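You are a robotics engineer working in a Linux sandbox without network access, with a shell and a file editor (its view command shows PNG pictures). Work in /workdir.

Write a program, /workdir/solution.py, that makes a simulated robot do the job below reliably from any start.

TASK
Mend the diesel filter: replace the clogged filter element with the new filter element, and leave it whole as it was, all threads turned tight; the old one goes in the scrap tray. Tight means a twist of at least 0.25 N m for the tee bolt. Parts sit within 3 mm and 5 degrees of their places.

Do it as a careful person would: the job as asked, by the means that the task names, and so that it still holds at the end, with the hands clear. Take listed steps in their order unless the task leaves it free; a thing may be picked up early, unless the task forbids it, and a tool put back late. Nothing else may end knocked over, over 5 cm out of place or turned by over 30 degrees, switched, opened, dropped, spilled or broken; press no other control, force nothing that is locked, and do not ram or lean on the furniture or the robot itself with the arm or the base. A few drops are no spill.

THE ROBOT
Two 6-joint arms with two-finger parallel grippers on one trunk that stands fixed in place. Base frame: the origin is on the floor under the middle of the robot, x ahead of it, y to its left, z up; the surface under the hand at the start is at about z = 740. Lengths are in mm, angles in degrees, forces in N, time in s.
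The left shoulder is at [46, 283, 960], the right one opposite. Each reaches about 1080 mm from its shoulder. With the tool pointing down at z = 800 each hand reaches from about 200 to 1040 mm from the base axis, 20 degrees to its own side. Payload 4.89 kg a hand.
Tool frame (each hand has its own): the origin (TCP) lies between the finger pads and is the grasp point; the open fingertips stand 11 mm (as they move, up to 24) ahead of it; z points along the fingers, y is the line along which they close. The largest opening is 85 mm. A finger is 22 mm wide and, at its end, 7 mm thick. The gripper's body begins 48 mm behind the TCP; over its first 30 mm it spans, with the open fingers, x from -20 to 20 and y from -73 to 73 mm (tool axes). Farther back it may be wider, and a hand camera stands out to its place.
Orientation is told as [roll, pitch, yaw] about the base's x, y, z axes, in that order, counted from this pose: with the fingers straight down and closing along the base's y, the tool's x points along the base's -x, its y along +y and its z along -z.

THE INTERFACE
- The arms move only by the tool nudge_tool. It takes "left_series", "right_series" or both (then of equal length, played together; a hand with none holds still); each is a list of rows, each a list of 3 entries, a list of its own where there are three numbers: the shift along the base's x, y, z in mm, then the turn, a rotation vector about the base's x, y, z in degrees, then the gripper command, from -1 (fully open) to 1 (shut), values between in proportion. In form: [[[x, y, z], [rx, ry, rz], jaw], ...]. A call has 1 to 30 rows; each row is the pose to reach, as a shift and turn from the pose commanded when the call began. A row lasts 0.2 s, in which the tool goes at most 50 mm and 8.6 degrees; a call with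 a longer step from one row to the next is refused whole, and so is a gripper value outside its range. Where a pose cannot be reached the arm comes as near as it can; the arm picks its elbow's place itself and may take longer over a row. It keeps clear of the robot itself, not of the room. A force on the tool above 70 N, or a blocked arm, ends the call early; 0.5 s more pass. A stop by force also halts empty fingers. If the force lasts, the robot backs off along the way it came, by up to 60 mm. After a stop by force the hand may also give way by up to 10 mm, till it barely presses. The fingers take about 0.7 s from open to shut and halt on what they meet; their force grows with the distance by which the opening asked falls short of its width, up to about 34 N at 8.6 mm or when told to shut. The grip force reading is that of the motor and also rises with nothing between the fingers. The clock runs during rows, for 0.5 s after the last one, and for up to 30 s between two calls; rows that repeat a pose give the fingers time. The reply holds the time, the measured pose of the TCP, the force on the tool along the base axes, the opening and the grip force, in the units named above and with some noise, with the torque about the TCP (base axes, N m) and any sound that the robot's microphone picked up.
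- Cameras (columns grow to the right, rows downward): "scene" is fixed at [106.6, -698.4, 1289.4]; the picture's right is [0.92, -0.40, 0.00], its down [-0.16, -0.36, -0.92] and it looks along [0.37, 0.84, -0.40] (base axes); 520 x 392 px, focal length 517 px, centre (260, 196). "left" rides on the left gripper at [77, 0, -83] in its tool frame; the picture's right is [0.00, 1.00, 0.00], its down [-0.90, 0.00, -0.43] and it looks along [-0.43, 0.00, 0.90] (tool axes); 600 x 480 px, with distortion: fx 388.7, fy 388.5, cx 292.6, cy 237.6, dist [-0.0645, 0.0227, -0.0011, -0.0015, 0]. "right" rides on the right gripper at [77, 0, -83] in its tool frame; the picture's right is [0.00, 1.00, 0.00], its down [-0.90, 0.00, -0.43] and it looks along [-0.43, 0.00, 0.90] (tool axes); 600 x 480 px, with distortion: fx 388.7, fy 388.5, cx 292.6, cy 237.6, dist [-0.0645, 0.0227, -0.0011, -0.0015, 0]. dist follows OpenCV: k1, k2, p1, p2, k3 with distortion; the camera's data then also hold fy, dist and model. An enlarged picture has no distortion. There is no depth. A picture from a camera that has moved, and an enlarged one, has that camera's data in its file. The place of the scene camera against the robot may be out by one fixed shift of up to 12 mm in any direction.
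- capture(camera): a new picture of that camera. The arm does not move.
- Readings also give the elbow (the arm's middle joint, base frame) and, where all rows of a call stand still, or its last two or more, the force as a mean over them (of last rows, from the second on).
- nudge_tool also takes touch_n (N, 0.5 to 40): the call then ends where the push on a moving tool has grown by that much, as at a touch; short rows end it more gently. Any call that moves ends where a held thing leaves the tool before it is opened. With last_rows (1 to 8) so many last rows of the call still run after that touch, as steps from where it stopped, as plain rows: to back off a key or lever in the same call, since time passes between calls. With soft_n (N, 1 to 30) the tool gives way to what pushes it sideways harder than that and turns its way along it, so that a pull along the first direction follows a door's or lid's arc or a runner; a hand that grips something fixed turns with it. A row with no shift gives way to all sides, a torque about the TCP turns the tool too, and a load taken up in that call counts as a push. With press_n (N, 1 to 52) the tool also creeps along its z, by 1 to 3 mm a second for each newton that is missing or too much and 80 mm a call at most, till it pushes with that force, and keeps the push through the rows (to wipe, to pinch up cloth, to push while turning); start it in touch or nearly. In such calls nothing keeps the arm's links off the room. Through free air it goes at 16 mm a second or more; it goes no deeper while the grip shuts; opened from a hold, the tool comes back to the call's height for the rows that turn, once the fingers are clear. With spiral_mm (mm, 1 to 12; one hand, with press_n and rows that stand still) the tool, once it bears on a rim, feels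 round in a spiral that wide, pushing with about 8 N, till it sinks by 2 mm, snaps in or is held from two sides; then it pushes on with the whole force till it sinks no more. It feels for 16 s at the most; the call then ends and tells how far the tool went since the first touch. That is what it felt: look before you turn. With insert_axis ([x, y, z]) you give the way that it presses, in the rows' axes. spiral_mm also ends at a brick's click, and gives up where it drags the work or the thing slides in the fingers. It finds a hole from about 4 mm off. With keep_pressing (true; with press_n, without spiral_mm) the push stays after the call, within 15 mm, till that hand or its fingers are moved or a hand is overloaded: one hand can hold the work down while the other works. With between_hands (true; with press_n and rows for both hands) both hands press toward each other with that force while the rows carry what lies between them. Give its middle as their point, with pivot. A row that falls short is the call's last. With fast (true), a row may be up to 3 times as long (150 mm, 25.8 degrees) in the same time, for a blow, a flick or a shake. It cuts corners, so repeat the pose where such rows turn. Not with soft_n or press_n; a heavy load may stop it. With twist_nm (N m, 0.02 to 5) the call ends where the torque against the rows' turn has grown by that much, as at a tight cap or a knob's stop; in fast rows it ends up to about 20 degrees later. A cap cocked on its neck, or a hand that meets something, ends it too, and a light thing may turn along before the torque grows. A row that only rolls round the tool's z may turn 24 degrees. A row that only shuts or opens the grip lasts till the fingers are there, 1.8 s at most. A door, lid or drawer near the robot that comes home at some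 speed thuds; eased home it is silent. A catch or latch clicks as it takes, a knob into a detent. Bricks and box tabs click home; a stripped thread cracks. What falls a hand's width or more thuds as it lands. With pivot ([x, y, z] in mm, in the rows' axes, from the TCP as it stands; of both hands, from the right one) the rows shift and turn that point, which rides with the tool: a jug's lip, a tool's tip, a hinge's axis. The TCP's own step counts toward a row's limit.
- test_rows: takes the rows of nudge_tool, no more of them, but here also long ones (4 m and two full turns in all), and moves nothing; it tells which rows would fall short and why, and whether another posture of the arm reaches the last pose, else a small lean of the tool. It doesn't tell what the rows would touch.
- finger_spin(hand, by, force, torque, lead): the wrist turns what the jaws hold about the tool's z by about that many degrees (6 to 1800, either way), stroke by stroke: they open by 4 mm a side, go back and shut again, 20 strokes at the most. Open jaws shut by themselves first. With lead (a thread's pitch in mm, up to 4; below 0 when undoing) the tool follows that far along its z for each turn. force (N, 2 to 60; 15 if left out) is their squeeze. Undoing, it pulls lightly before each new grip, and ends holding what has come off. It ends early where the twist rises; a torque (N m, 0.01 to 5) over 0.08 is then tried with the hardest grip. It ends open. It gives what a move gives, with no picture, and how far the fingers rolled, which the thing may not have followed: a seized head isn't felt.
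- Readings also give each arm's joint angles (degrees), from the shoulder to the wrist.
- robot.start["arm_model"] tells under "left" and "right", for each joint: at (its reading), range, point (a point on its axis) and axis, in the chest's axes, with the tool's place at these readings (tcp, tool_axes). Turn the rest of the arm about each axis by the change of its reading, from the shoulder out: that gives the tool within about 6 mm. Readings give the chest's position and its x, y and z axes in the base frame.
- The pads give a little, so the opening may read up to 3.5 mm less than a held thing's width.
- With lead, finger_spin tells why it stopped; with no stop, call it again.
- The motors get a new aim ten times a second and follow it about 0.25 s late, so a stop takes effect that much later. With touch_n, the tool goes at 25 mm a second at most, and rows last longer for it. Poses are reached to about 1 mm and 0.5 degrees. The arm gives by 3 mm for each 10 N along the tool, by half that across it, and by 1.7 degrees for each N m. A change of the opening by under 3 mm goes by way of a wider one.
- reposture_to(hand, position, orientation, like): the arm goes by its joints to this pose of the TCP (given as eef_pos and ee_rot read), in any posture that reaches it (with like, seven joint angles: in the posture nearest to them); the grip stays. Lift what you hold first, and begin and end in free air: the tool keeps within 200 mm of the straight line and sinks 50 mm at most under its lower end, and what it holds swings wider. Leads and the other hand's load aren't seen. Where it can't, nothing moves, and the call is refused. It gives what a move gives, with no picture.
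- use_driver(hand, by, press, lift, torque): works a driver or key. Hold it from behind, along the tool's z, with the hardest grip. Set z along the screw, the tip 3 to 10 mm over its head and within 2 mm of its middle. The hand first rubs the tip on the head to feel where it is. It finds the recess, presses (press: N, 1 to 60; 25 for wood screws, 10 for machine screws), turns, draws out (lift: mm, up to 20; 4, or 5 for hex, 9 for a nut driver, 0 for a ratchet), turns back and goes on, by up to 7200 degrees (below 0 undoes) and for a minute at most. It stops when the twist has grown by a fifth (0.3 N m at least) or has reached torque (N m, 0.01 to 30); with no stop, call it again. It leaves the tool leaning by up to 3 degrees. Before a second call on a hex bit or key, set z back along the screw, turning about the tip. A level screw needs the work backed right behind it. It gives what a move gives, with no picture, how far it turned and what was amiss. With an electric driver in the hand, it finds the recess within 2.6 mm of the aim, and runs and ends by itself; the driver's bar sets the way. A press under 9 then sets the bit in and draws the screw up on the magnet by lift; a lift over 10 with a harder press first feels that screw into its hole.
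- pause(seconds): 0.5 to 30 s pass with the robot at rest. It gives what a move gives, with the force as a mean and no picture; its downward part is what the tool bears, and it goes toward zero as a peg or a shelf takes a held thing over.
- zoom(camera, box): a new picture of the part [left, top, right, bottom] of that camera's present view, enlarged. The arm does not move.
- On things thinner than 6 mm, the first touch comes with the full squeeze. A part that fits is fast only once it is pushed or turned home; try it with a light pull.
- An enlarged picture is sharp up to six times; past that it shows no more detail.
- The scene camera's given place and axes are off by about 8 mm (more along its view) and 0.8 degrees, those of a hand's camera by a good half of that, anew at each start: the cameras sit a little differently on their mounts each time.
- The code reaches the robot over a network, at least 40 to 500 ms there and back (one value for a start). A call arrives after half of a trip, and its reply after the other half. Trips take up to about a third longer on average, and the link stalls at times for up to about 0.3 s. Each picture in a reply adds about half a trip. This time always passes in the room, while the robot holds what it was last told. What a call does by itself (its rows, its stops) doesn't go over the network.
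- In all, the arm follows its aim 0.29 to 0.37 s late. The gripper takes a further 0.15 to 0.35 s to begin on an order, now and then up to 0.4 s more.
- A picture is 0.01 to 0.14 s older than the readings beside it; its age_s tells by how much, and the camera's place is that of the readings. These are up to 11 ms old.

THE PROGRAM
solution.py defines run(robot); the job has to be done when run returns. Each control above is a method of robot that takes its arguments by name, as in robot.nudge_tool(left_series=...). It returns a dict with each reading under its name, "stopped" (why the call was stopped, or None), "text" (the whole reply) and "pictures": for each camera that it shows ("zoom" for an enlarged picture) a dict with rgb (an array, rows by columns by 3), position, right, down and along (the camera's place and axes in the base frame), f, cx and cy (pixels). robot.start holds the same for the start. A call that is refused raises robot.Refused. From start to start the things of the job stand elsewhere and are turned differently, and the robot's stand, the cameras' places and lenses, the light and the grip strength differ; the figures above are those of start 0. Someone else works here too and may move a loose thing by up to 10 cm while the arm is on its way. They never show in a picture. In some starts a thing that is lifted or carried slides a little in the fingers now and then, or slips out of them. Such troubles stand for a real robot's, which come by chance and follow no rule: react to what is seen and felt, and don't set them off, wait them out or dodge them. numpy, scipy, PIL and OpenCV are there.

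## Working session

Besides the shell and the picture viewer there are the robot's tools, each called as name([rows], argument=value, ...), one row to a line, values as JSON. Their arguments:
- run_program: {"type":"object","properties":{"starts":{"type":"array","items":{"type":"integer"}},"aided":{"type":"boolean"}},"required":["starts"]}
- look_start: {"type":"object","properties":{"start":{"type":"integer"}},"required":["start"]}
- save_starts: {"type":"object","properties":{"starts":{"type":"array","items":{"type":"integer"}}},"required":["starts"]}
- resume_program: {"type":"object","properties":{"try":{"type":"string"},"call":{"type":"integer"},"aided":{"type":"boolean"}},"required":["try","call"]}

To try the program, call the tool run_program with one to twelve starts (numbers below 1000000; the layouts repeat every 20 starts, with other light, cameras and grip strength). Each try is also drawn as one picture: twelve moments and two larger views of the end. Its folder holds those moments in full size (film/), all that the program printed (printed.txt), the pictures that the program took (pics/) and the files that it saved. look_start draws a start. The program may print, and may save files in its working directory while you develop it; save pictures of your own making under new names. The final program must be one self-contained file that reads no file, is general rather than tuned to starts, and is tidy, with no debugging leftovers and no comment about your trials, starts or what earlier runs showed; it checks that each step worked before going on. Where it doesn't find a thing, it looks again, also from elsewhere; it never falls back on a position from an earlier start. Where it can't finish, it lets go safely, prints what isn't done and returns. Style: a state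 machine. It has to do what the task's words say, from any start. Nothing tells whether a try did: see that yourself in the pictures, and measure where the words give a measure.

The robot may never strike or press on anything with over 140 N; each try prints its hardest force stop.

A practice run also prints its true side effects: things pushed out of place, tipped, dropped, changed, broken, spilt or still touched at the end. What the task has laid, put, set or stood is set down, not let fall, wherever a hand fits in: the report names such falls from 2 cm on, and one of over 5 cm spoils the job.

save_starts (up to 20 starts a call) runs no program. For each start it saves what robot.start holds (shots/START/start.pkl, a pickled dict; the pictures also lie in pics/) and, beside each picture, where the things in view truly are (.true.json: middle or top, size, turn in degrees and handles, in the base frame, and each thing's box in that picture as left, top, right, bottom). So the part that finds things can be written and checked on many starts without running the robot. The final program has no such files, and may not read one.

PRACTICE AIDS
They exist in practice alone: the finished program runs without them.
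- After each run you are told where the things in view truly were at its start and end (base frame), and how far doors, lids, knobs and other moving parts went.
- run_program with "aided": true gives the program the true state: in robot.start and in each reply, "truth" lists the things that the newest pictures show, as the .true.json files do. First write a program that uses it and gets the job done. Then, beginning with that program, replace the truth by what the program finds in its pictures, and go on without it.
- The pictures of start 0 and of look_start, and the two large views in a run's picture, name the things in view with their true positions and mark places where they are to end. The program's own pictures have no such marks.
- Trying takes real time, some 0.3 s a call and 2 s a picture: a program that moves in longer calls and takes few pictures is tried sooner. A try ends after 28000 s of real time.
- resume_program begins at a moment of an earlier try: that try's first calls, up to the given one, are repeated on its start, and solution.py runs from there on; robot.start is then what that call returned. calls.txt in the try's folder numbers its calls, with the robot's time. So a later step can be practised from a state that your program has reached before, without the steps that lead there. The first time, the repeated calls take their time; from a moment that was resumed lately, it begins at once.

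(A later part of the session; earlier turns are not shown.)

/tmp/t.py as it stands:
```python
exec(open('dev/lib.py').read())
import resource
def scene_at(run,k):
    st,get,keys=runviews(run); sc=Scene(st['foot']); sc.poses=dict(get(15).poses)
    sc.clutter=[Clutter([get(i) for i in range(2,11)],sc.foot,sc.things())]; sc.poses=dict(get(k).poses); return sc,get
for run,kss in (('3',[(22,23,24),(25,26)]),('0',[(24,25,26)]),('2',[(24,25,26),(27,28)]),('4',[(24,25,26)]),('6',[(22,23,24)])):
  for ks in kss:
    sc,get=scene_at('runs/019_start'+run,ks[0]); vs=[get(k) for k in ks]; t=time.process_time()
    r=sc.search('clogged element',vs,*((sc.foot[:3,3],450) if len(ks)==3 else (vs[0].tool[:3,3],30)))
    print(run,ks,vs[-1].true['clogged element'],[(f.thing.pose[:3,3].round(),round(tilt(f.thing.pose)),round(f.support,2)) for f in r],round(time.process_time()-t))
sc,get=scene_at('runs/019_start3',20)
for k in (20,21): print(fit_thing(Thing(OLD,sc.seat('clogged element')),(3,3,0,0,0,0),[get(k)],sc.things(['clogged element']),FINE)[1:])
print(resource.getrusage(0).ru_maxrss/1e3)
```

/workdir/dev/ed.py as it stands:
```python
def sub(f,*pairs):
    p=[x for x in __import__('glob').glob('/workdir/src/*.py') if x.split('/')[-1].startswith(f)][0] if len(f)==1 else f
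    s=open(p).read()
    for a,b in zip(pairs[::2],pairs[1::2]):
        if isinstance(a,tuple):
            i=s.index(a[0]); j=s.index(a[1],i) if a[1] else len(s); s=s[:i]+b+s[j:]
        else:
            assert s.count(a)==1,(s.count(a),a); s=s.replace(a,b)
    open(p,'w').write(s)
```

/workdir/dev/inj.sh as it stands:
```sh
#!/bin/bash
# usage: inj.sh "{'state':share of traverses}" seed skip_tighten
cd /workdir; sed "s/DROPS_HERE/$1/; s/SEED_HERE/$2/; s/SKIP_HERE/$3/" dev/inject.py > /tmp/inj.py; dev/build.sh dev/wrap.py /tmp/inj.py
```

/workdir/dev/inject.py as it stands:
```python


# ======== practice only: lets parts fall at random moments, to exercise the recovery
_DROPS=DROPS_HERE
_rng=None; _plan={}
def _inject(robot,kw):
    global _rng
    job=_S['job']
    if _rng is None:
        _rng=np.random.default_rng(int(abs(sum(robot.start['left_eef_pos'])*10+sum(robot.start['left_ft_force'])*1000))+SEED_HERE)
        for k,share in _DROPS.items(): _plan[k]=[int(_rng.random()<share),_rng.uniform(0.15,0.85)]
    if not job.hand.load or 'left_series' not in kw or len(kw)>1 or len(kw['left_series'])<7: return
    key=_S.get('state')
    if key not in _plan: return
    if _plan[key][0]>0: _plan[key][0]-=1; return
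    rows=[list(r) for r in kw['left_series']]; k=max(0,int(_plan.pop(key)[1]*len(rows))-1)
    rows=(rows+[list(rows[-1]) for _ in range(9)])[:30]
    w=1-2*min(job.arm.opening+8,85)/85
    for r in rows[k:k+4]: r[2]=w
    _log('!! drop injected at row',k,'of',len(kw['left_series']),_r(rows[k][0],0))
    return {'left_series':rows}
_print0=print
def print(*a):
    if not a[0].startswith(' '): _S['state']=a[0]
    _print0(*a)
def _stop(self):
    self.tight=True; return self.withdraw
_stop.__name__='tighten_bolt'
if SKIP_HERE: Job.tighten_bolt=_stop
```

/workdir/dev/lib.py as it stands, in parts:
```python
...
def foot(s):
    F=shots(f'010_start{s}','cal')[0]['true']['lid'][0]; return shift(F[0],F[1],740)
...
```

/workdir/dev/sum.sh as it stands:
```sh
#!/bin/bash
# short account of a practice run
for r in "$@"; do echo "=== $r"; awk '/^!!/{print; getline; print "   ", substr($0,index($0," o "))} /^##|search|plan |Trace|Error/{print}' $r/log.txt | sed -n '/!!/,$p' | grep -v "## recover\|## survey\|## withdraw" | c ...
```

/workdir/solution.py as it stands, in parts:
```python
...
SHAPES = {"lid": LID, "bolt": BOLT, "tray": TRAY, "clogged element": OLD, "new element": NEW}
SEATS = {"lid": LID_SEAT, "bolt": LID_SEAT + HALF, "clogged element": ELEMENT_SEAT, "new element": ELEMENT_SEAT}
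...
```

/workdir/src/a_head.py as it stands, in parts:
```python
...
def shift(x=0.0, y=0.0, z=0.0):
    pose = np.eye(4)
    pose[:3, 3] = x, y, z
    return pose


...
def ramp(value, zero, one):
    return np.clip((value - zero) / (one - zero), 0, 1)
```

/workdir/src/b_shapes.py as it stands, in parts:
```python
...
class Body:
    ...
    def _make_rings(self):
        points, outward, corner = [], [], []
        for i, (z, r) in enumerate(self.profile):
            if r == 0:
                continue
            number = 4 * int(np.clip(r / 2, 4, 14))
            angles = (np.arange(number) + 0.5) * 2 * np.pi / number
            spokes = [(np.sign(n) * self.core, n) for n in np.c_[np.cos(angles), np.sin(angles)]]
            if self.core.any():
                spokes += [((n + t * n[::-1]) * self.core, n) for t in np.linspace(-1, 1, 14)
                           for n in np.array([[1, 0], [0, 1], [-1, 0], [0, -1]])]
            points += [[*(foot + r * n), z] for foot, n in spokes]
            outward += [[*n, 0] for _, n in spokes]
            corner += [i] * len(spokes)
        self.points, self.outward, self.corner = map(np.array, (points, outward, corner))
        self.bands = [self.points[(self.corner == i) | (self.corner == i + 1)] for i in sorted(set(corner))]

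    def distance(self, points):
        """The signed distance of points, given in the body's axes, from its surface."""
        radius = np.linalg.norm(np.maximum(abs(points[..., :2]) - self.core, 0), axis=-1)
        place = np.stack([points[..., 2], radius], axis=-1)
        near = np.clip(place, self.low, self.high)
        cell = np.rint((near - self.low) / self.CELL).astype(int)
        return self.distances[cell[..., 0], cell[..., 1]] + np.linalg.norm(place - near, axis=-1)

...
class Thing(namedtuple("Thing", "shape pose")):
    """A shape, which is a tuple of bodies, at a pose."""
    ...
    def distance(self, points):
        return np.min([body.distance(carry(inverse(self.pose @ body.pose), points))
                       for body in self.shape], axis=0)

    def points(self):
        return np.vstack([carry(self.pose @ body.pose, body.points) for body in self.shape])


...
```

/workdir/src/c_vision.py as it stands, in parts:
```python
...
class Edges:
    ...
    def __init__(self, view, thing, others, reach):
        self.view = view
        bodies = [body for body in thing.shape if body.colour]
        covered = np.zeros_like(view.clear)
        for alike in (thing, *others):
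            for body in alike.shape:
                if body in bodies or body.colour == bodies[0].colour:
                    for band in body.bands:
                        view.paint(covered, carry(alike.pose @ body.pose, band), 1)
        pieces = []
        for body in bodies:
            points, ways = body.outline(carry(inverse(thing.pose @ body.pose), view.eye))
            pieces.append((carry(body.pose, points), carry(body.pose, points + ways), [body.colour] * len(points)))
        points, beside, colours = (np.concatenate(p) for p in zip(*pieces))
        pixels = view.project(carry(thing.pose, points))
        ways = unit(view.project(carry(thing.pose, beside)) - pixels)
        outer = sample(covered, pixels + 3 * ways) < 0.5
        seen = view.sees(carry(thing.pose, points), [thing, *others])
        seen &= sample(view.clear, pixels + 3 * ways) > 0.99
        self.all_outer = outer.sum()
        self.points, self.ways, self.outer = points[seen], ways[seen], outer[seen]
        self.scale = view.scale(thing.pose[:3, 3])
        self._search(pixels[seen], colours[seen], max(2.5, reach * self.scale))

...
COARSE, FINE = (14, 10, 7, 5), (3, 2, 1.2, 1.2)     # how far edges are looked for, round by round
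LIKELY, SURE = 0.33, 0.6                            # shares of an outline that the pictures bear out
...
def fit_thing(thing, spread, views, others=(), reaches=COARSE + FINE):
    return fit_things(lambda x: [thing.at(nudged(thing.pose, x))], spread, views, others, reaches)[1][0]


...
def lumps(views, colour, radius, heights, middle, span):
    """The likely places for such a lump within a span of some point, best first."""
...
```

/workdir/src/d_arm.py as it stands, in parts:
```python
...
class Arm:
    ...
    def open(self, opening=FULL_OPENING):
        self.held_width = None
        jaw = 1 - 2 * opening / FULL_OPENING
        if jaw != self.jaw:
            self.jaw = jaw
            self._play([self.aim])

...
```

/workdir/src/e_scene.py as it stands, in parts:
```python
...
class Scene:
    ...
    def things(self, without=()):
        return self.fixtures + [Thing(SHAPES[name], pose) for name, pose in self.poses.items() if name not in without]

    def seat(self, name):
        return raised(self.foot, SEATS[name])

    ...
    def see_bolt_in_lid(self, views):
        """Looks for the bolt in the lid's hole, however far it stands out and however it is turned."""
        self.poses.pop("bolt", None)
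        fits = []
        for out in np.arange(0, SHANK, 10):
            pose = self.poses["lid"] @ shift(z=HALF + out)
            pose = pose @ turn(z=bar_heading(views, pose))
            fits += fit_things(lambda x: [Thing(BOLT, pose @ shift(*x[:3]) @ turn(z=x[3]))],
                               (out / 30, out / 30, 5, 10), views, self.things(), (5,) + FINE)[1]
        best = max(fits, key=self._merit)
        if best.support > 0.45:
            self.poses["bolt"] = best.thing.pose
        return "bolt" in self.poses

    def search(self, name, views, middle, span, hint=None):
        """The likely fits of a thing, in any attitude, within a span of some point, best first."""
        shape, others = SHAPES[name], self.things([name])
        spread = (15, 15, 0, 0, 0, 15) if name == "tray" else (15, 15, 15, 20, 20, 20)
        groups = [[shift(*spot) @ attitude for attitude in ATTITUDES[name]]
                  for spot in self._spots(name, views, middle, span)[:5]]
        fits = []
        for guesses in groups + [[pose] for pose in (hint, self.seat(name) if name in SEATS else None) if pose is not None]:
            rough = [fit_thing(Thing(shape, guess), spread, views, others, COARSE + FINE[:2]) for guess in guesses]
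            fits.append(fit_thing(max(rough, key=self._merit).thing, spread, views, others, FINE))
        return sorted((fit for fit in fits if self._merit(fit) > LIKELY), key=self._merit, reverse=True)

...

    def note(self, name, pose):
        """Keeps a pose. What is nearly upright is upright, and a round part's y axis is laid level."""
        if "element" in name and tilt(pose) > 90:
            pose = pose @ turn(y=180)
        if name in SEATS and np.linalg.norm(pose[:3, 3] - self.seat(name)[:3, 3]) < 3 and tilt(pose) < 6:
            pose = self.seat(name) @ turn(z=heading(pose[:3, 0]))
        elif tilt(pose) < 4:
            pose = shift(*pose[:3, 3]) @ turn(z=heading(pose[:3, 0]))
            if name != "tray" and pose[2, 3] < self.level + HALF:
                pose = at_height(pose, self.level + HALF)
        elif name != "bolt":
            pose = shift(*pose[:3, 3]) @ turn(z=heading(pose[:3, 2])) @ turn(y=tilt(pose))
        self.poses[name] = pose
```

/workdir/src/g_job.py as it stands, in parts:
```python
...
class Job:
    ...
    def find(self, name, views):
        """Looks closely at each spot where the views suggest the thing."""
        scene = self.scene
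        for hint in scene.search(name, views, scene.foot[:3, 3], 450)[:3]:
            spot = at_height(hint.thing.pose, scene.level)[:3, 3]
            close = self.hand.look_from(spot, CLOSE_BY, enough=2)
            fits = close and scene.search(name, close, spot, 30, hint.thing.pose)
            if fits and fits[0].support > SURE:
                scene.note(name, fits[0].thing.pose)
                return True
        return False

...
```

```bash
cd /workdir && grep -n "bands\|def lumps\|def _route\|def _spots\|self.closed" src/*.py | cut -c1-140; cat > /tmp/e2.py <<'EOF'
exec(open('dev/ed.py').read())
sub('b','''        self.points, self.outward, self.corner = map(np.array, (points, outward, corner))
''','''        self.points, self.outward, self.corner = map(np.array, (points, outward, corner))
        self.bands = [self.points[(self.corner == i) | (self.corner == i + 1)] for i in sorted(set(corner))]
''')
sub('c','body.bands():','body.bands:')
EOF
python /tmp/e2.py && python /tmp/t.py
```

```text
src/c_vision.py:113:                    for band in body.bands():
src/c_vision.py:230:def lumps(views, colour, radius, heights, middle, span):
src/e_scene.py:149:    def _spots(self, name, views, middle, span):
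src/f_hand.py:49:    def _route(self, goal):
src/g_job.py:30:        self.screwed, self.scrapped, self.closed, self.tight = True, False, False, False
src/g_job.py:55:        if not (self.closed and scene.seated("lid")):
src/g_job.py:210:        self.closed = False
src/g_job.py:212:        self.closed = True
src/g_job.py:284:        self.tight = self.closed = lid.support > SURE and scene.seated("lid") and scene.seated("bolt")
3 (22, 23, 24) ([570.0, 90.0, 856.0], -89.0, 0) [(array([570.,  90., 857.]), 2, np.float64(0.91)), (array([570.,  90., 857.]), 2, np.float64(0.91)), (array([ 848., -172.,  800.]), 24, np.float64(0.63)), (array([ 848., -172.,  800.]), 25, np.float64(0.63)), (array([ 619., -236.,  808.]), 114, np.float64(0.51))] 8
3 (25, 26) ([570.0, 90.0, 856.0], -89.0, 0) [(array([571.,  91., 857.]), 1, np.float64(0.9)), (array([571.,  91., 857.]), 1, np.float64(0.88))] 1
0 (24, 25, 26) ([320.0, -85.0, 780.0], -92.0, 0) [(array([320., -86., 781.]), 0, np.float64(0.98)), (array([462.,  65., 807.]), 66, np.float64(0.61))] 8
2 (24, 25, 26) ([320.0, -86.0, 780.0], -91.0, 0) [(array([321., -86., 780.]), 0, np.float64(0.94)), (array([ 718., -169.,  824.]), 17, np.float64(0.44)), (array([493.,  65., 786.]), 3, np.float64(0.59)), (array([483.,  76., 764.]), 91, np.float64(0.74))] 7
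2 (27, 28) ([320.0, -86.0, 780.0], -91.0, 0) [] 1
4 (24, 25, 26) ([320.0, -32.0, 780.0], -91.0, 0) [(array([319., -32., 782.]), 0, np.float64(0.97)), (array([479., 125., 768.]), 90, np.float64(0.76)), (array([816., -47., 765.]), 92, np.float64(0.52)), (array([349., -49., 766.]), 90, np.float64(0.4))] 7
6 (22, 23, 24) ([611.0, 146.0, 27.0], 18.0, 90) [(array([719., 523., 783.]), 80, np.float64(0.61)), (array([ 626., -151.,  796.]), 93, np.float64(0.59)), (array([ 622., -187.,  803.]), 34, np.float64(0.53)), (array([857., 411., 811.]), 85, np.float64(0.47)), (array([ 862., -122.,  781.]), 15, np.float64(0.39))] 7
(np.float64(0.9031968550248579), np.float64(0.7333333333333333))
(np.float64(0.6300431442260742), np.float64(0.7352941176470589))
385.74
```

```bash
cd /workdir && cat dev/clut.py; python dev/clut.py runs/019_start3 runs/019_start6 runs/019_start0 runs/019_start4
```

```text
exec(open('dev/lib.py').read())
ims=[]
for r in sys.argv[1:]:
    h,b=pickle.load(open(r+'/state.pkl','rb'))['clutter']
    im=cv2.applyColorMap(np.clip(h*2,0,255).astype(np.uint8),cv2.COLORMAP_JET); im[b]=(255,255,255); im[55,80]=0
    ims.append(cv2.resize(im[::-1,::-1],None,fx=3,fy=3,interpolation=0))
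mont(ims,min(len(ims),4),'view/a.png',[r[-9:] for r in sys.argv[1:]])
```

View /workdir/view/a.png

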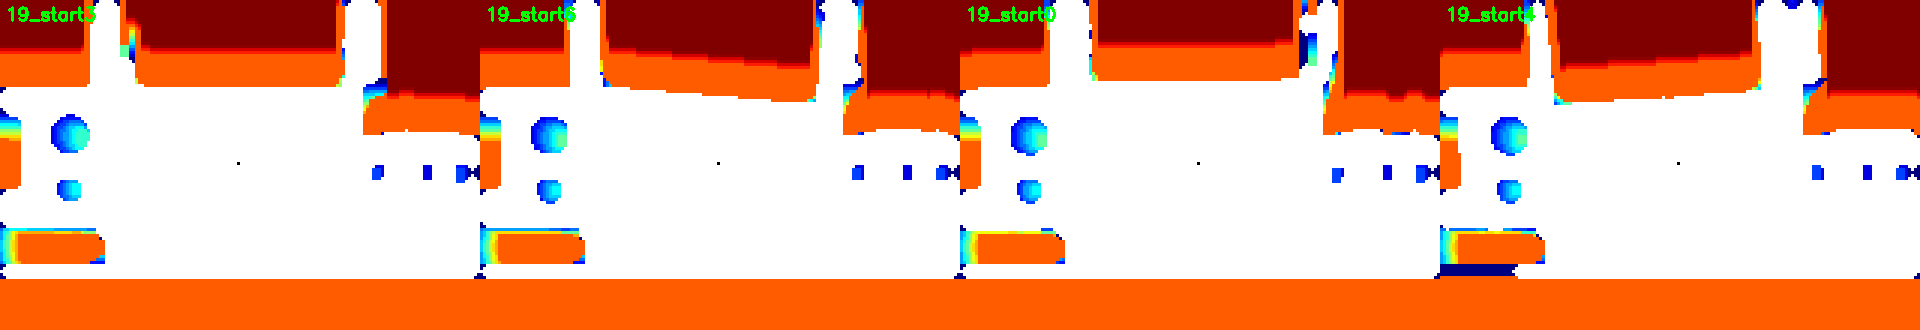

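```bash
cd /workdir && cat > /tmp/e.py <<'EOF'
exec(open('dev/ed.py').read())
sub('e',('    def search','    def note'),'''    def search(self, name, views, middle, span, hints=()):
        """The likely fits of a thing, in any attitude, within a span of some point, best first."""
        shape, others = SHAPES[name], self.things([name])
        spread = (15, 15, 0, 0, 0, 15) if name == "tray" else (15, 15, 15, 20, 20, 20)
        groups = [[shift(*spot) @ attitude for attitude in ATTITUDES[name]]
                  for spot in self._spots(name, views, middle, span)[:5]]
        groups += [[pose] for pose in hints] + ([[self.seat(name)]] if name in SEATS else [])
        fits = []
        for guesses in groups:
            rough = [fit_thing(Thing(shape, guess), spread, views, others, COARSE + FINE[:2]) for guess in guesses]
            fits.append(fit_thing(max(rough, key=self.merit).thing, spread, views, others, FINE))
        return sorted((fit for fit in fits if self.merit(fit) > LIKELY), key=self.merit, reverse=True)

    def merit(self, fit):
        """A fit's support, less if little of the thing shows or if it is sunk into the bench or the filter."""
        points = fit.thing.points()
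        gap = min(points[:, 2].min() - self.level, *(fixture.distance(points).min() for fixture in self.fixtures))
        return fit.support * ramp(fit.shown, 0, 0.3) * ramp(gap, -15, -6)

    def _spots(self, name, views, middle, span):
        """The lumps of a thing's colour; those in the clutter or in mid-air come last."""
        heights = [0] if name == "tray" else np.arange(min(RADII[name], 27), 200, 10)
        spots = lumps(views, SHAPES[name][0].colour, RADII[name], self.level + np.array(heights), middle, span)
        offsets = spots - self.foot[:3, 3]
        unlikely = (offsets[:, 2] > 80) & (np.linalg.norm(offsets[:, :2], axis=1) > 70)
        for clutter in self.clutter:
            unlikely |= clutter.distance(spots) < 12
        return spots[np.argsort(unlikely, kind="stable")]

''','key=self._merit','key=self.merit')
sub('g','''spot, 30, hint.thing.pose)
            if fits and fits[0].support > SURE:''','''spot, 30, [hint.thing.pose])
            if fits and scene.merit(fits[0]) > SURE:''')
sub('dev/inject.py',"len(kw['left_series'])<7: return","len(kw['left_series'])<6: return",
'''    if _plan[key][0]>0: _plan[key][0]-=1; return
''','''    end=kw['left_series'][-1][0]
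    if not (np.hypot(*end[:2])>40 if _plan[key][0] else end[2]>20): return
''',"_rng.uniform(0.15,0.85)","_rng.uniform(0.0,0.6)")
EOF
python /tmp/e.py; python /tmp/t.py | cut -c1-330 | sed 's/np.float64//g; s/array//g'; dev/inj.sh "{'set lid aside':0.0,'put lid on':0.0}" 0 True
```

```text
3 (22, 23, 24) ([570.0, 90.0, 856.0], -89.0, 0) [(([570.,  90., 857.]), 2, (0.91)), (([570.,  90., 857.]), 2, (0.91)), (([ 848., -172.,  800.]), 24, (0.63)), (([ 848., -172.,  800.]), 25, (0.63)), (([ 619., -236.,  808.]), 114, (0.51))] 6
3 (25, 26) ([570.0, 90.0, 856.0], -89.0, 0) [(([571.,  91., 857.]), 1, (0.9)), (([571.,  91., 857.]), 1, (0.88))] 1
0 (24, 25, 26) ([320.0, -85.0, 780.0], -92.0, 0) [(([320., -86., 781.]), 0, (0.98))] 6
2 (24, 25, 26) ([320.0, -86.0, 780.0], -91.0, 0) [(([321., -86., 780.]), 0, (0.94)), (([ 718., -169.,  824.]), 17, (0.44)), (([493.,  65., 786.]), 3, (0.59))] 5
2 (27, 28) ([320.0, -86.0, 780.0], -91.0, 0) [] 1
4 (24, 25, 26) ([320.0, -32.0, 780.0], -91.0, 0) [(([319., -32., 782.]), 0, (0.97)), (([479., 125., 768.]), 90, (0.76)), (([816., -47., 765.]), 92, (0.52)), (([349., -49., 766.]), 90, (0.4))] 5
6 (22, 23, 24) ([611.0, 146.0, 27.0], 18.0, 90) [(([719., 523., 783.]), 80, (0.61)), (([857., 411., 811.]), 85, (0.47)), (([ 862., -122.,  781.]), 15, (0.39))] 6
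((0.9031968550248579), (0.7333333333333333))
((0.6300431442260742), (0.7352941176470589))
386.592
1397 solution.py
```

run_program(starts=[1,3,7,8,10,13], aided=true)

```text
start 1: the program ran to its end; ended at 440 s after 224 calls; force stops 0; side effects: none; picture: runs/020_start1/film.png
truly, at the start (base frame, mm): new filter element middle [475.0, -100.0, 776.0], turned -171.0 degrees; filter lid middle [470.0, 90.0, 880.0], turned -90.0 degrees; tee bolt middle [470.0, 90.0, 887.0], turned -90.0 degrees; scrap tray top [320.0, -65.0, 744.0], turned -90.0 degrees; leaflet middle [697.0, 120.0, 873.0], turned -87.0 degrees; yellow plug middle [448.0, -187.0, 748.0], turned -90.0 degrees; yellow plug middle [448.0, -283.0, 748.0], turned -90.0 degrees; wiring chart middle [726.0, -400.0, 873.0], turned -90.0 degrees; red plug middle [448.0, -352.0, 748.0], turned -90.0 degrees; yellow lead middle [335.0, -235.0, 743.0]; jaw crown middle [525.0, 425.0, 750.0], turned -90.0 degrees; scrap tray middle [320.0, -65.0, 752.0], turned -90.0 degrees
truly, at the end (base frame, mm): filter lid middle [470.0, 89.0, 880.0], turned -82.0 degrees; tee bolt middle [470.0, 90.0, 895.0], turned 98.0 degrees; clogged filter element middle [319.0, -65.0, 780.0], turned -90.0 degrees; scrap tray top [320.0, -65.0, 744.0], turned -90.0 degrees; leaflet middle [697.0, 120.0, 873.0], turned -87.0 degrees; red plug middle [448.0, -448.0, 748.0], turned -90.0 degrees; red plug middle [448.0, -352.0, 748.0], turned -90.0 degrees; red lead middle [335.0, -400.0, 743.0]; wiring chart middle [726.0, -400.0, 873.0], turned -90.0 degrees
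  setback: the part slipped out of the fingers
  setback: the part slipped out of the fingers
Done: the filter is mended.

start 3: the program ran to its end; ended at 348 s after 167 calls; force stops 1, the hardest at 70 N; side effects: none; picture: runs/020_start3/film.png
truly, at the start (base frame, mm): new filter element middle [668.0, 41.0, 776.0], turned -158.0 degrees; filter lid middle [570.0, 90.0, 880.0], turned -90.0 degrees; tee bolt middle [570.0, 90.0, 887.0], turned -90.0 degrees; scrap tray top [420.0, -65.0, 744.0], turned -90.0 degrees; feeder arm middle [409.0, 383.0, 773.0], turned -70.0 degrees; yellow plug middle [548.0, -187.0, 748.0], turned -90.0 degrees; drive shaft middle [405.0, 468.0, 802.0], turned -90.0 degrees; yellow plug middle [548.0, -283.0, 748.0], turned -90.0 degrees; yellow lead middle [435.0, -235.0, 743.0]; red plug middle [548.0, -352.0, 748.0], turned -90.0 degrees; top nut middle [515.0, 425.0, 750.0], turned -90.0 degrees
truly, at the end (base frame, mm): new filter element middle [668.0, 41.0, 776.0], turned -158.0 degrees; filter lid middle [570.0, 90.0, 880.0], turned -96.0 degrees; tee bolt middle [570.0, 90.0, 894.0], turned 88.0 degrees; scrap tray top [420.0, -65.0, 744.0], turned -90.0 degrees; leaflet middle [814.0, 90.0, 873.0], turned -90.0 degrees; red plug middle [548.0, -448.0, 748.0], turned -90.0 degrees; red lead middle [435.0, -400.0, 743.0]; scrap tray middle [420.0, -65.0, 752.0], turned -90.0 degrees
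  setback: the part slipped out of the fingers
  setback: the part slipped out of the fingers
  setback: stopped in row 4 (left hand): the force on the tool passed its limit at 70 N (the readings are from after the stop); the commanded pose is now the measured one
Not done: the clogged element is not in the scrap tray; the new element is not in the housing; the lid is not back on; the tee bolt has not been tightened

start 7: the program ran to its end; ended at 468 s after 224 calls; force stops 0; side effects: none; picture: runs/020_start7/film.png
truly, at the start (base frame, mm): new filter element middle [554.0, -19.0, 776.0], turned 152.0 degrees; filter lid middle [520.0, 140.0, 880.0], turned -90.0 degrees; tee bolt middle [520.0, 140.0, 887.0], turned -90.0 degrees; scrap tray top [370.0, -15.0, 744.0], turned -90.0 degrees; jaw crown middle [575.0, 475.0, 750.0], turned -90.0 degrees; leaflet middle [728.0, 156.0, 873.0], turned -94.0 degrees; top nut middle [465.0, 475.0, 750.0], turned -90.0 degrees; yellow plug middle [498.0, -137.0, 748.0], turned -90.0 degrees; yellow plug middle [498.0, -233.0, 748.0], turned -90.0 degrees; red plug middle [498.0, -302.0, 748.0], turned -90.0 degrees; yellow lead middle [385.0, -185.0, 743.0]; leaflet middle [764.0, 645.0, 873.0], turned -90.0 degrees
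truly, at the end (base frame, mm): filter lid middle [520.0, 139.0, 880.0], turned -91.0 degrees; tee bolt middle [520.0, 140.0, 895.0], turned 91.0 degrees; clogged filter element middle [369.0, -17.0, 780.0], turned -90.0 degrees; scrap tray top [370.0, -15.0, 744.0], turned -90.0 degrees; leaflet middle [728.0, 156.0, 873.0], turned -94.0 degrees; red plug middle [498.0, -398.0, 748.0], turned -90.0 degrees; scrap tray middle [370.0, -15.0, 752.0], turned -90.0 degrees
  setback: the part slipped out of the fingers
  setback: the part slipped out of the fingers
Done: the filter is mended.

start 8: the program ran to its end; ended at 547 s after 269 calls; force stops 0; side effects: none; picture: runs/020_start8/film.png
truly, at the start (base frame, mm): new filter element middle [512.0, -43.0, 776.0], turned 173.0 degrees; filter lid middle [520.0, 140.0, 880.0], turned -90.0 degrees; tee bolt middle [520.0, 140.0, 887.0], turned -90.0 degrees; scrap tray top [370.0, -15.0, 744.0], turned -90.0 degrees; yellow plug middle [498.0, -137.0, 748.0], turned -90.0 degrees; feeder arm middle [359.0, 433.0, 773.0], turned -70.0 degrees; yellow plug middle [498.0, -233.0, 748.0], turned -90.0 degrees; top nut middle [465.0, 475.0, 750.0], turned -90.0 degrees; drive shaft middle [355.0, 518.0, 802.0], turned -90.0 degrees; jaw crown middle [575.0, 475.0, 750.0], turned -90.0 degrees; red plug middle [498.0, -302.0, 748.0], turned -90.0 degrees; yellow lead middle [385.0, -185.0, 743.0]; parts block middle [355.0, 515.0, 763.0], turned -90.0 degrees; wiring chart middle [776.0, -350.0, 873.0], turned -90.0 degrees; scrap tray middle [370.0, -15.0, 752.0], turned -90.0 degrees; thrust washer middle [355.0, 590.0, 764.0], turned -90.0 degrees
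truly, at the end (base frame, mm): filter lid middle [521.0, 140.0, 880.0], turned -86.0 degrees; tee bolt middle [520.0, 140.0, 894.0], turned 95.0 degrees; clogged filter element middle [370.0, -14.0, 780.0], turned -90.0 degrees; scrap tray top [370.0, -15.0, 744.0], turned -90.0 degrees; leaflet middle [750.0, 121.0, 873.0], turned -90.0 degrees; red plug middle [498.0, -398.0, 748.0], turned -90.0 degrees; scrap tray middle [370.0, -15.0, 752.0], turned -90.0 degrees
  setback: the part slipped out of the fingers
  setback: the part slipped out of the fingers
Done: the filter is mended.

start 10: the program ran to its end; ended at 712 s after 307 calls; force stops 1, the hardest at 70 N; side effects: none; picture: runs/020_start10/film.png
truly, at the start (base frame, mm): new filter element middle [465.0, -121.0, 776.0], turned 107.0 degrees; filter lid middle [470.0, 90.0, 880.0], turned -90.0 degrees; tee bolt middle [470.0, 90.0, 887.0], turned -90.0 degrees; scrap tray top [320.0, -65.0, 744.0], turned -90.0 degrees; leaflet middle [687.0, 81.0, 873.0], turned -91.0 degrees; wiring chart middle [726.0, -400.0, 873.0], turned -90.0 degrees; jaw crown middle [525.0, 425.0, 750.0], turned -90.0 degrees; top nut middle [415.0, 425.0, 750.0], turned -90.0 degrees; yellow plug middle [448.0, -187.0, 748.0], turned -90.0 degrees; yellow plug middle [448.0, -283.0, 748.0], turned -90.0 degrees; red plug middle [448.0, -352.0, 748.0], turned -90.0 degrees
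truly, at the end (base frame, mm): filter lid middle [471.0, 89.0, 880.0], turned -72.0 degrees; tee bolt middle [294.0, 361.0, 757.0], turned 39.0 degrees; clogged filter element middle [320.0, -67.0, 780.0], turned -90.0 degrees; scrap tray top [320.0, -65.0, 744.0], turned -90.0 degrees; feeder arm middle [310.0, 385.0, 773.0], turned -66.0 degrees; drive shaft middle [305.0, 468.0, 802.0], turned -90.0 degrees; parts block middle [305.0, 465.0, 763.0], turned -90.0 degrees; top nut middle [415.0, 425.0, 750.0], turned -90.0 degrees; red plug middle [448.0, -448.0, 748.0], turned -90.0 degrees; red plug middle [448.0, -352.0, 748.0], turned -90.0 degrees; wiring chart middle [726.0, -400.0, 873.0], turned -90.0 degrees
  setback: the part slipped out of the fingers
  setback: the part slipped out of the fingers
  setback: the part slipped out of the fingers
  setback: the part slipped out of the fingers
  setback: no safe grasp of the bolt was found
  setback: no safe grasp of the bolt was found
  setback: no safe grasp of the bolt was found
Not done: the tee bolt has not been tightened

start 13: the program ran to its end; ended at 561 s after 273 calls; force stops 0; side effects: none; picture: runs/020_start13/film.png
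truly, at the start (base frame, mm): new filter element middle [549.0, -57.0, 776.0], turned -83.0 degrees; filter lid middle [470.0, 90.0, 880.0], turned -90.0 degrees; tee bolt middle [470.0, 90.0, 887.0], turned -90.0 degrees; scrap tray top [320.0, -65.0, 744.0], turned -90.0 degrees; wiring chart middle [726.0, -400.0, 873.0], turned -90.0 degrees; yellow plug middle [448.0, -187.0, 748.0], turned -90.0 degrees; yellow plug middle [448.0, -283.0, 748.0], turned -90.0 degrees; leaflet middle [714.0, 595.0, 873.0], turned -90.0 degrees; red plug middle [448.0, -352.0, 748.0], turned -90.0 degrees; leaflet middle [701.0, 86.0, 873.0], turned -91.0 degrees; jaw crown middle [525.0, 425.0, 750.0], turned -90.0 degrees; yellow lead middle [335.0, -235.0, 743.0]
truly, at the end (base frame, mm): filter lid middle [470.0, 89.0, 880.0], turned -86.0 degrees; tee bolt middle [470.0, 90.0, 894.0], turned 94.0 degrees; clogged filter element middle [320.0, -63.0, 780.0], turned -90.0 degrees; scrap tray top [320.0, -65.0, 744.0], turned -90.0 degrees; leaflet middle [701.0, 86.0, 873.0], turned -91.0 degrees; red plug middle [448.0, -448.0, 748.0], turned -90.0 degrees; red plug middle [448.0, -352.0, 748.0], turned -90.0 degrees; scrap tray middle [320.0, -65.0, 752.0], turned -90.0 degrees; wiring chart middle [726.0, -400.0, 873.0], turned -90.0 degrees
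  setback: the part slipped out of the fingers
  setback: the part slipped out of the fingers
  setback: the new element is no longer where it was
  setback: the part slipped out of the fingers
Done: the filter is mended.
```

```bash
cd /workdir; dev/sum.sh runs/020_*
```

```text
=== runs/020_start1
!! drop injected at row 0 of 7 [0.0, 0.0, 6.0]
     o 0.1   
##   setback: the part slipped out of the fingers
    search lid [469.6, 89.9, 881.4] tilt 1.5 yaw 6 err [-0.4, -0.1, 1.4] true tilt 0 0.71/0.98 [np.float64(0.7)] (11.0s)
    search lid [470.0, 90.0, 879.8] tilt 0.2 yaw 48 err [0.0, -0.0, -0.2] true tilt 0 0.80/0.98 [np.float64(0.8), np.float64(0.76)] (1.6s)
## set lid aside
    plan (44, 34, 64) pick [-72.0, 0.0, 0.0] put [-72.0, 0.0, 0.0] at [469.9, 270.3, 776.1] (0.4s)
## scrap clogged element
    plan (21, 54, 85) pick [-0.0, 0.0, 0.0] put [-0.0, 0.0, 0.0] at [319.9, -64.9, 780.1] (0.7s)
## fit new element
    plan (21, 54, 85) pick [-9.0, 0.0, 0.0] put [-9.0, 0.0, 0.0] at [469.9, 90.3, 856.1] (1.2s)
## put lid on
    plan (44, 34, 64) pick [-72.0, 0.0, 0.0] put [-72.0, 0.0, 0.0] at [469.9, 90.3, 880.1] (0.4s)
!! drop injected at row 5 of 13 [0.0, 0.0, 90.0]
     o 0.0   lid[475, 273, 776]y-82t0 bolt[476, 274, 793]y98t6
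##   setback: the part slipped out of the fingers
    search lid [474.2, 273.2, 778.5] tilt 1.3 yaw -41 err [-0.8, 0.2, 2.5] true tilt 0 0.89/0.66 [] (10.0s)
    search lid [475.1, 273.6, 774.3] tilt 0.4 yaw -63 err [0.1, 0.6, -1.7] true tilt 0 0.86/0.98 [np.float64(0.86)] (1.4s)
## put lid on
    plan (44, 34, 64) pick [-78.0, 0.0, 0.0] put [-78.0, 0.0, 0.0] at [469.9, 90.3, 880.1] (0.4s)
## tighten bolt
## Done: the filter is mended.
=== runs/020_start10
!! drop injected at row 2 of 7 [0.0, 0.0, 39.0]
     o 0.0   lid[470, 90, 880]y-87t0 bolt[470, 90, 895]y92t0
##   setback: the part slipped out of the fingers
    search lid [470.3, 89.2, 881.1] tilt 1.0 yaw 12 err [0.3, -0.8, 1.1] true tilt 0 0.72/0.97 [np.float64(0.71)] (9.1s)
    search lid [470.6, 89.8, 880.1] tilt 0.2 yaw -15 err [0.6, -0.2, 0.1] true tilt 0 0.75/1.00 [np.float64(0.72), np.float64(0.72)] (1.6s)
## set lid aside
    plan (44, 34, 64) pick [-75.0, 0.0, 0.0] put [-75.0, 0.0, 0.0] at [470.2, 269.6, 776.6] (0.4s)
##   setback: the part slipped out of the fingers
    plan (27, 22, 70) pick [-75.0, 0.0, -0.0] put [-45.0, -0.0, -0.0] at [420.3, 154.6, 834.6] (0.0s)
##   setback: the part slipped out of the fingers
    search lid [470.3, 88.8, 881.4] tilt 1.4 yaw 8 err [-0.7, -0.2, 1.4] true tilt 0 0.90/0.95 [np.float64(0.89)] (10.4s)
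    search lid [470.8, 89.2, 880.2] tilt 0.1 yaw 1 err [-0.2, 0.2, 0.2] true tilt 0 0.86/0.99 [np.float64(0.86), np.float64(0.85)] (1.6s)
    search bolt [293.8, 359.0, 757.2] tilt 95.1 yaw -141 err [-0.2, -2.0, 0.2] true tilt 96 0.76/0.61 [np.float64(0.36)] (8.6s)
    search bolt [294.6, 360.1, 753.6] tilt 91.6 yaw -140 err [0.6, -0.9, -3.4] true tilt 96 0.78/1.00 [] (1.9s)
## set lid aside
    plan (44, 34, 64) pick [1.0, 0.0, 0.0] put [1.0, 0.0, 0.0] at [470.2, 269.6, 776.6] (0.3s)
## scrap clogged element
    plan (21, 54, 85) pick [-0.0, 0.0, 0.0] put [-0.0, 0.0, 0.0] at [320.1, -65.8, 780.6] (0.7s)
## fit new element
    plan (21, 54, 85) pick [5.0, 0.0, 0.0] put [5.0, 0.0, 0.0] at [470.2, 89.6, 856.6] (1.2s)
## put lid on
    plan (44, 34, 64) pick [1.0, 0.0, 0.0] put [1.0, 0.0, 0.0] at [470.2, 89.6, 880.6] (0.8s)
!! drop injected at row 4 of 12 [0.0, 0.0, 76.0]
     o 0.0   lid[474, 272, 776]y-74t0
##   setback: the part slipped out of the fingers
    search lid [473.4, 271.0, 777.4] tilt 1.5 yaw -14 err [-0.6, -1.0, 1.4] true tilt 0 1.00/0.68 [] (10.5s)
    search lid [474.5, 271.4, 774.5] tilt 0.4 yaw 19 err [0.5, -0.6, -1.5] true tilt 0 0.90/0.98 [np.float64(0.9)] (1.5s)
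    search bolt [293.6, 358.9, 757.5] tilt 93.5 yaw -142 err [-0.4, -2.1, 0.5] true tilt 96 0.67/0.61 [np.float64(0.43), np.float64(0.36)] (8.4s)
    search bolt [294.4, 360.2, 752.8] tilt 91.0 yaw -140 err [0.4, -0.8, -4.2] true tilt 96 0.74/1.00 [] (1.9s)
## put lid on
    plan (44, 34, 64) pick [4.0, 0.0, 0.0] put [4.0, 0.0, 0.0] at [470.2, 89.6, 880.6] (0.9s)
## put bolt in
##   setback: no safe grasp of the bolt was found
    search bolt [294.0, 358.7, 757.2] tilt 96.8 yaw -140 err [-0.0, -2.3, 0.2] true tilt 96 0.76/0.61 [] (8.5s)
    search bolt [294.7, 359.8, 752.9] tilt 91.4 yaw -140 err [0.7, -1.2, -4.1] true tilt 96 0.74/1.00 [] (2.2s)
## put bolt in
##   setback: no safe grasp of the bolt was found
    search bolt [293.7, 358.6, 757.8] tilt 95.2 yaw -141 err [-0.3, -2.4, 0.8] true tilt 96 0.74/0.61 [] (9.1s)
    search bolt [294.4, 360.0, 754.1] tilt 92.4 yaw -140 err [0.4, -1.0, -2.9] true tilt 96 0.78/1.00 [] (2.1s)
## put bolt in
##   setback: no safe grasp of the bolt was found
## Not done: the tee bolt has not been tightened
=== runs/020_start13
!! drop injected at row 0 of 7 [0.0, 0.0, 6.0]
     o 0.0   
##   setback: the part slipped out of the fingers
    search lid [469.8, 90.4, 881.5] tilt 1.3 yaw -11 err [-0.2, 0.4, 1.5] true tilt 0 0.71/0.91 [np.float64(0.65)] (11.1s)
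    search lid [469.7, 90.7, 880.1] tilt 0.4 yaw 34 err [-0.3, 0.7, 0.1] true tilt 0 0.70/0.98 [np.float64(0.69), np.float64(0.67)] (1.6s)
## set lid aside
    plan (44, 34, 64) pick [79.0, 0.0, 0.0] put [79.0, 0.0, 0.0] at [469.9, 270.3, 776.5] (0.4s)
## scrap clogged element
    plan (21, 54, 85) pick [0.0, 0.0, 0.0] put [0.0, 0.0, 0.0] at [320.2, -64.7, 780.5] (0.7s)
## fit new element
    plan (21, 54, 85) pick [2.0, 0.0, 0.0] put [2.0, 0.0, 0.0] at [469.9, 90.3, 856.5] (0.8s)
##   setback: the part slipped out of the fingers
    search new element [548.3, -57.3, 777.0] tilt 0.6 yaw -101 err [-0.7, 0.7, 1.0] true tilt 0 0.95/0.80 [] (5.5s)
    search new element [548.6, -57.3, 775.0] tilt 0.2 yaw -1 err [-0.4, 0.7, -1.0] true tilt 0 0.90/1.00 [np.float64(0.9)] (0.7s)
## fit new element
    plan (21, 54, 85) pick [-1.0, 0.0, 0.0] put [-1.0, 0.0, 0.0] at [469.9, 90.3, 856.5] (0.7s)
##   setback: the new element is no longer where it was
    search new element [464.8, -80.2, 775.6] tilt 0.6 yaw -76 err [-0.2, -0.2, -0.4] true tilt 0 0.94/0.70 [np.float64(0.38)] (5.4s)
    search new element [465.0, -80.0, 774.8] tilt 0.5 yaw -78 err [-0.0, -0.0, -1.2] true tilt 0 0.91/1.00 [np.float64(0.91)] (0.6s)
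## fit new element
    plan (21, 54, 85) pick [-3.0, 0.0, 0.0] put [-3.0, 0.0, 0.0] at [469.9, 90.3, 856.5] (1.7s)
## put lid on
    plan (44, 34, 64) pick [-71.0, 0.0, 0.0] put [-71.0, 0.0, 0.0] at [469.9, 90.3, 880.5] (0.4s)
!! drop injected at row 3 of 12 [0.0, 0.0, 60.0]
     o 0.0   lid[469, 271, 776]y-84t0 bolt[469, 271, 793]y95t2
##   setback: the part slipped out of the fingers
    search lid [468.1, 271.0, 778.1] tilt 0.8 yaw -5 err [-0.9, 0.0, 2.1] true tilt 0 0.88/0.66 [] (10.8s)
    search lid [468.5, 270.8, 774.5] tilt 0.3 yaw -28 err [-0.5, -0.2, -1.5] true tilt 0 0.90/0.98 [np.float64(0.88)] (1.7s)
## put lid on
    plan (44, 34, 64) pick [-73.0, 0.0, 0.0] put [-73.0, 0.0, 0.0] at [469.9, 90.3, 880.5] (0.4s)
## tighten bolt
## Done: the filter is mended.
=== runs/020_start3
!! drop injected at row 2 of 7 [0.0, 0.0, 39.0]
     o 0.0   lid[570, 90, 880]y-91t0 bolt[570, 90, 895]y93t0
##   setback: the part slipped out of the fingers
    search lid [570.7, 90.2, 881.0] tilt 1.1 yaw -2 err [0.7, 0.2, 1.0] true tilt 0 0.75/0.98 [np.float64(0.74)] (11.2s)
    search lid [570.6, 90.3, 879.6] tilt 0.3 yaw 12 err [0.6, 0.3, -0.4] true tilt 0 0.80/0.98 [np.float64(0.79), np.float64(0.78)] (1.6s)
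## set lid aside
    plan (44, 34, 64) pick [-79.0, 0.0, 0.0] put [-79.0, 0.0, 0.0] at [570.5, -90.1, 775.9] (0.4s)
##   setback: the part slipped out of the fingers
    search lid [571.1, 90.3, 881.3] tilt 0.6 yaw 0 err [0.1, 0.3, 1.3] true tilt 0 0.74/0.98 [np.float64(0.73)] (9.4s)
    search lid [571.2, 90.2, 879.4] tilt 0.2 yaw -21 err [0.2, 0.2, -0.6] true tilt 0 0.81/0.98 [np.float64(0.8), np.float64(0.8)] (1.7s)
## set lid aside
    plan (44, 34, 64) pick [-81.0, 0.0, 0.0] put [-81.0, 0.0, 0.0] at [570.5, -90.1, 775.9] (0.4s)
##   setback: stopped in row 4 (left hand): the force on the tool passed its limit at 70 N (the readings are from after the stop); the commanded pose is now the measured 
## Not done: the clogged element is not in the scrap tray; the new element is not in the housing; the lid is not back on; the tee bolt has not been tightened
=== runs/020_start7
!! drop injected at row 0 of 7 [0.0, 0.0, 6.0]
     o 0.0   
##   setback: the part slipped out of the fingers
    search lid [519.0, 138.4, 881.1] tilt 2.0 yaw 27 err [0.0, -1.6, 1.1] true tilt 0 0.71/0.90 [np.float64(0.7)] (11.2s)
    search lid [518.9, 139.6, 879.6] tilt 0.8 yaw -17 err [-0.1, -0.4, -0.4] true tilt 0 0.77/0.97 [np.float64(0.75), np.float64(0.74)] (1.6s)
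## set lid aside
    plan (44, 34, 64) pick [-77.0, 0.0, 0.0] put [-77.0, 0.0, 0.0] at [520.3, 319.5, 776.0] (0.4s)
## scrap clogged element
    plan (21, 54, 85) pick [-0.0, 0.0, 0.0] put [-0.0, 0.0, 0.0] at [370.0, -16.1, 780.0] (0.7s)
## fit new element
    plan (21, 54, 85) pick [-22.0, 0.0, 0.0] put [-22.0, 0.0, 0.0] at [520.3, 139.5, 856.0] (0.9s)
## put lid on
    plan (44, 34, 64) pick [-77.0, 0.0, 0.0] put [-77.0, 0.0, 0.0] at [520.3, 139.5, 880.0] (0.4s)
!! drop injected at row 0 of 13 [0.0, 0.0, 6.0]
     o 0.0   lid[522, 320, 776]y-91t0
##   setback: the part slipped out of the fingers
    search lid [521.4, 319.0, 777.7] tilt 0.5 yaw -82 err [-0.6, -1.0, 1.7] true tilt 0 0.87/0.68 [] (10.3s)
    search lid [522.0, 319.4, 773.7] tilt 0.2 yaw -60 err [-0.0, -0.6, -2.3] true tilt 0 0.80/0.97 [np.float64(0.77)] (1.5s)
## put lid on
    plan (44, 34, 64) pick [75.0, 0.0, 0.0] put [75.0, 0.0, 0.0] at [520.3, 139.5, 880.0] (0.4s)
## tighten bolt
## Done: the filter is mended.
=== runs/020_start8
!! drop injected at row 1 of 7 [0.0, 0.0, 19.0]
     o 0.3   lid[521, 140, 880]y-90t0
##   setback: the part slipped out of the fingers
    search lid [520.3, 140.7, 881.6] tilt 0.6 yaw -22 err [-0.7, 0.7, 1.6] true tilt 0 0.74/0.95 [np.float64(0.74)] (10.5s)
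    search lid [521.1, 140.0, 880.2] tilt 0.3 yaw -11 err [0.1, -0.0, 0.2] true tilt 0 0.79/0.99 [np.float64(0.78), np.float64(0.78)] (1.5s)
## set lid aside
    plan (44, 34, 64) pick [79.0, 0.0, 0.0] put [79.0, 0.0, 0.0] at [520.2, 320.2, 776.5] (0.4s)
## scrap clogged element
    plan (21, 54, 85) pick [0.0, 0.0, 0.0] put [0.0, 0.0, 0.0] at [370.2, -14.4, 780.5] (0.7s)
## fit new element
    plan (21, 54, 85) pick [2.0, 0.0, 0.0] put [2.0, 0.0, 0.0] at [520.2, 140.2, 856.5] (1.7s)
## put lid on
    plan (44, 34, 64) pick [-71.0, 0.0, 0.0] put [-71.0, 0.0, 0.0] at [520.2, 140.2, 880.5] (0.4s)
!! drop injected at row 3 of 13 [0.0, 0.0, 54.0]
     o 0.2   lid[523, 319, 776]y-85t0 bolt[523, 319, 793]y96t3
##   setback: the part slipped out of the fingers
    search lid [522.2, 319.3, 778.5] tilt 1.3 yaw -18 err [-0.8, 0.3, 2.5] true tilt 0 0.88/0.65 [] (9.1s)
    search lid [523.1, 319.2, 775.7] tilt 0.5 yaw -12 err [0.1, 0.2, -0.3] true tilt 0 0.90/0.98 [np.float64(0.89)] (1.5s)
## put lid on
    plan (44, 34, 64) pick [-72.0, 0.0, 0.0] put [-72.0, 0.0, 0.0] at [520.2, 140.2, 880.5] (0.4s)
## tighten bolt
## Done: the filter is mended.
```

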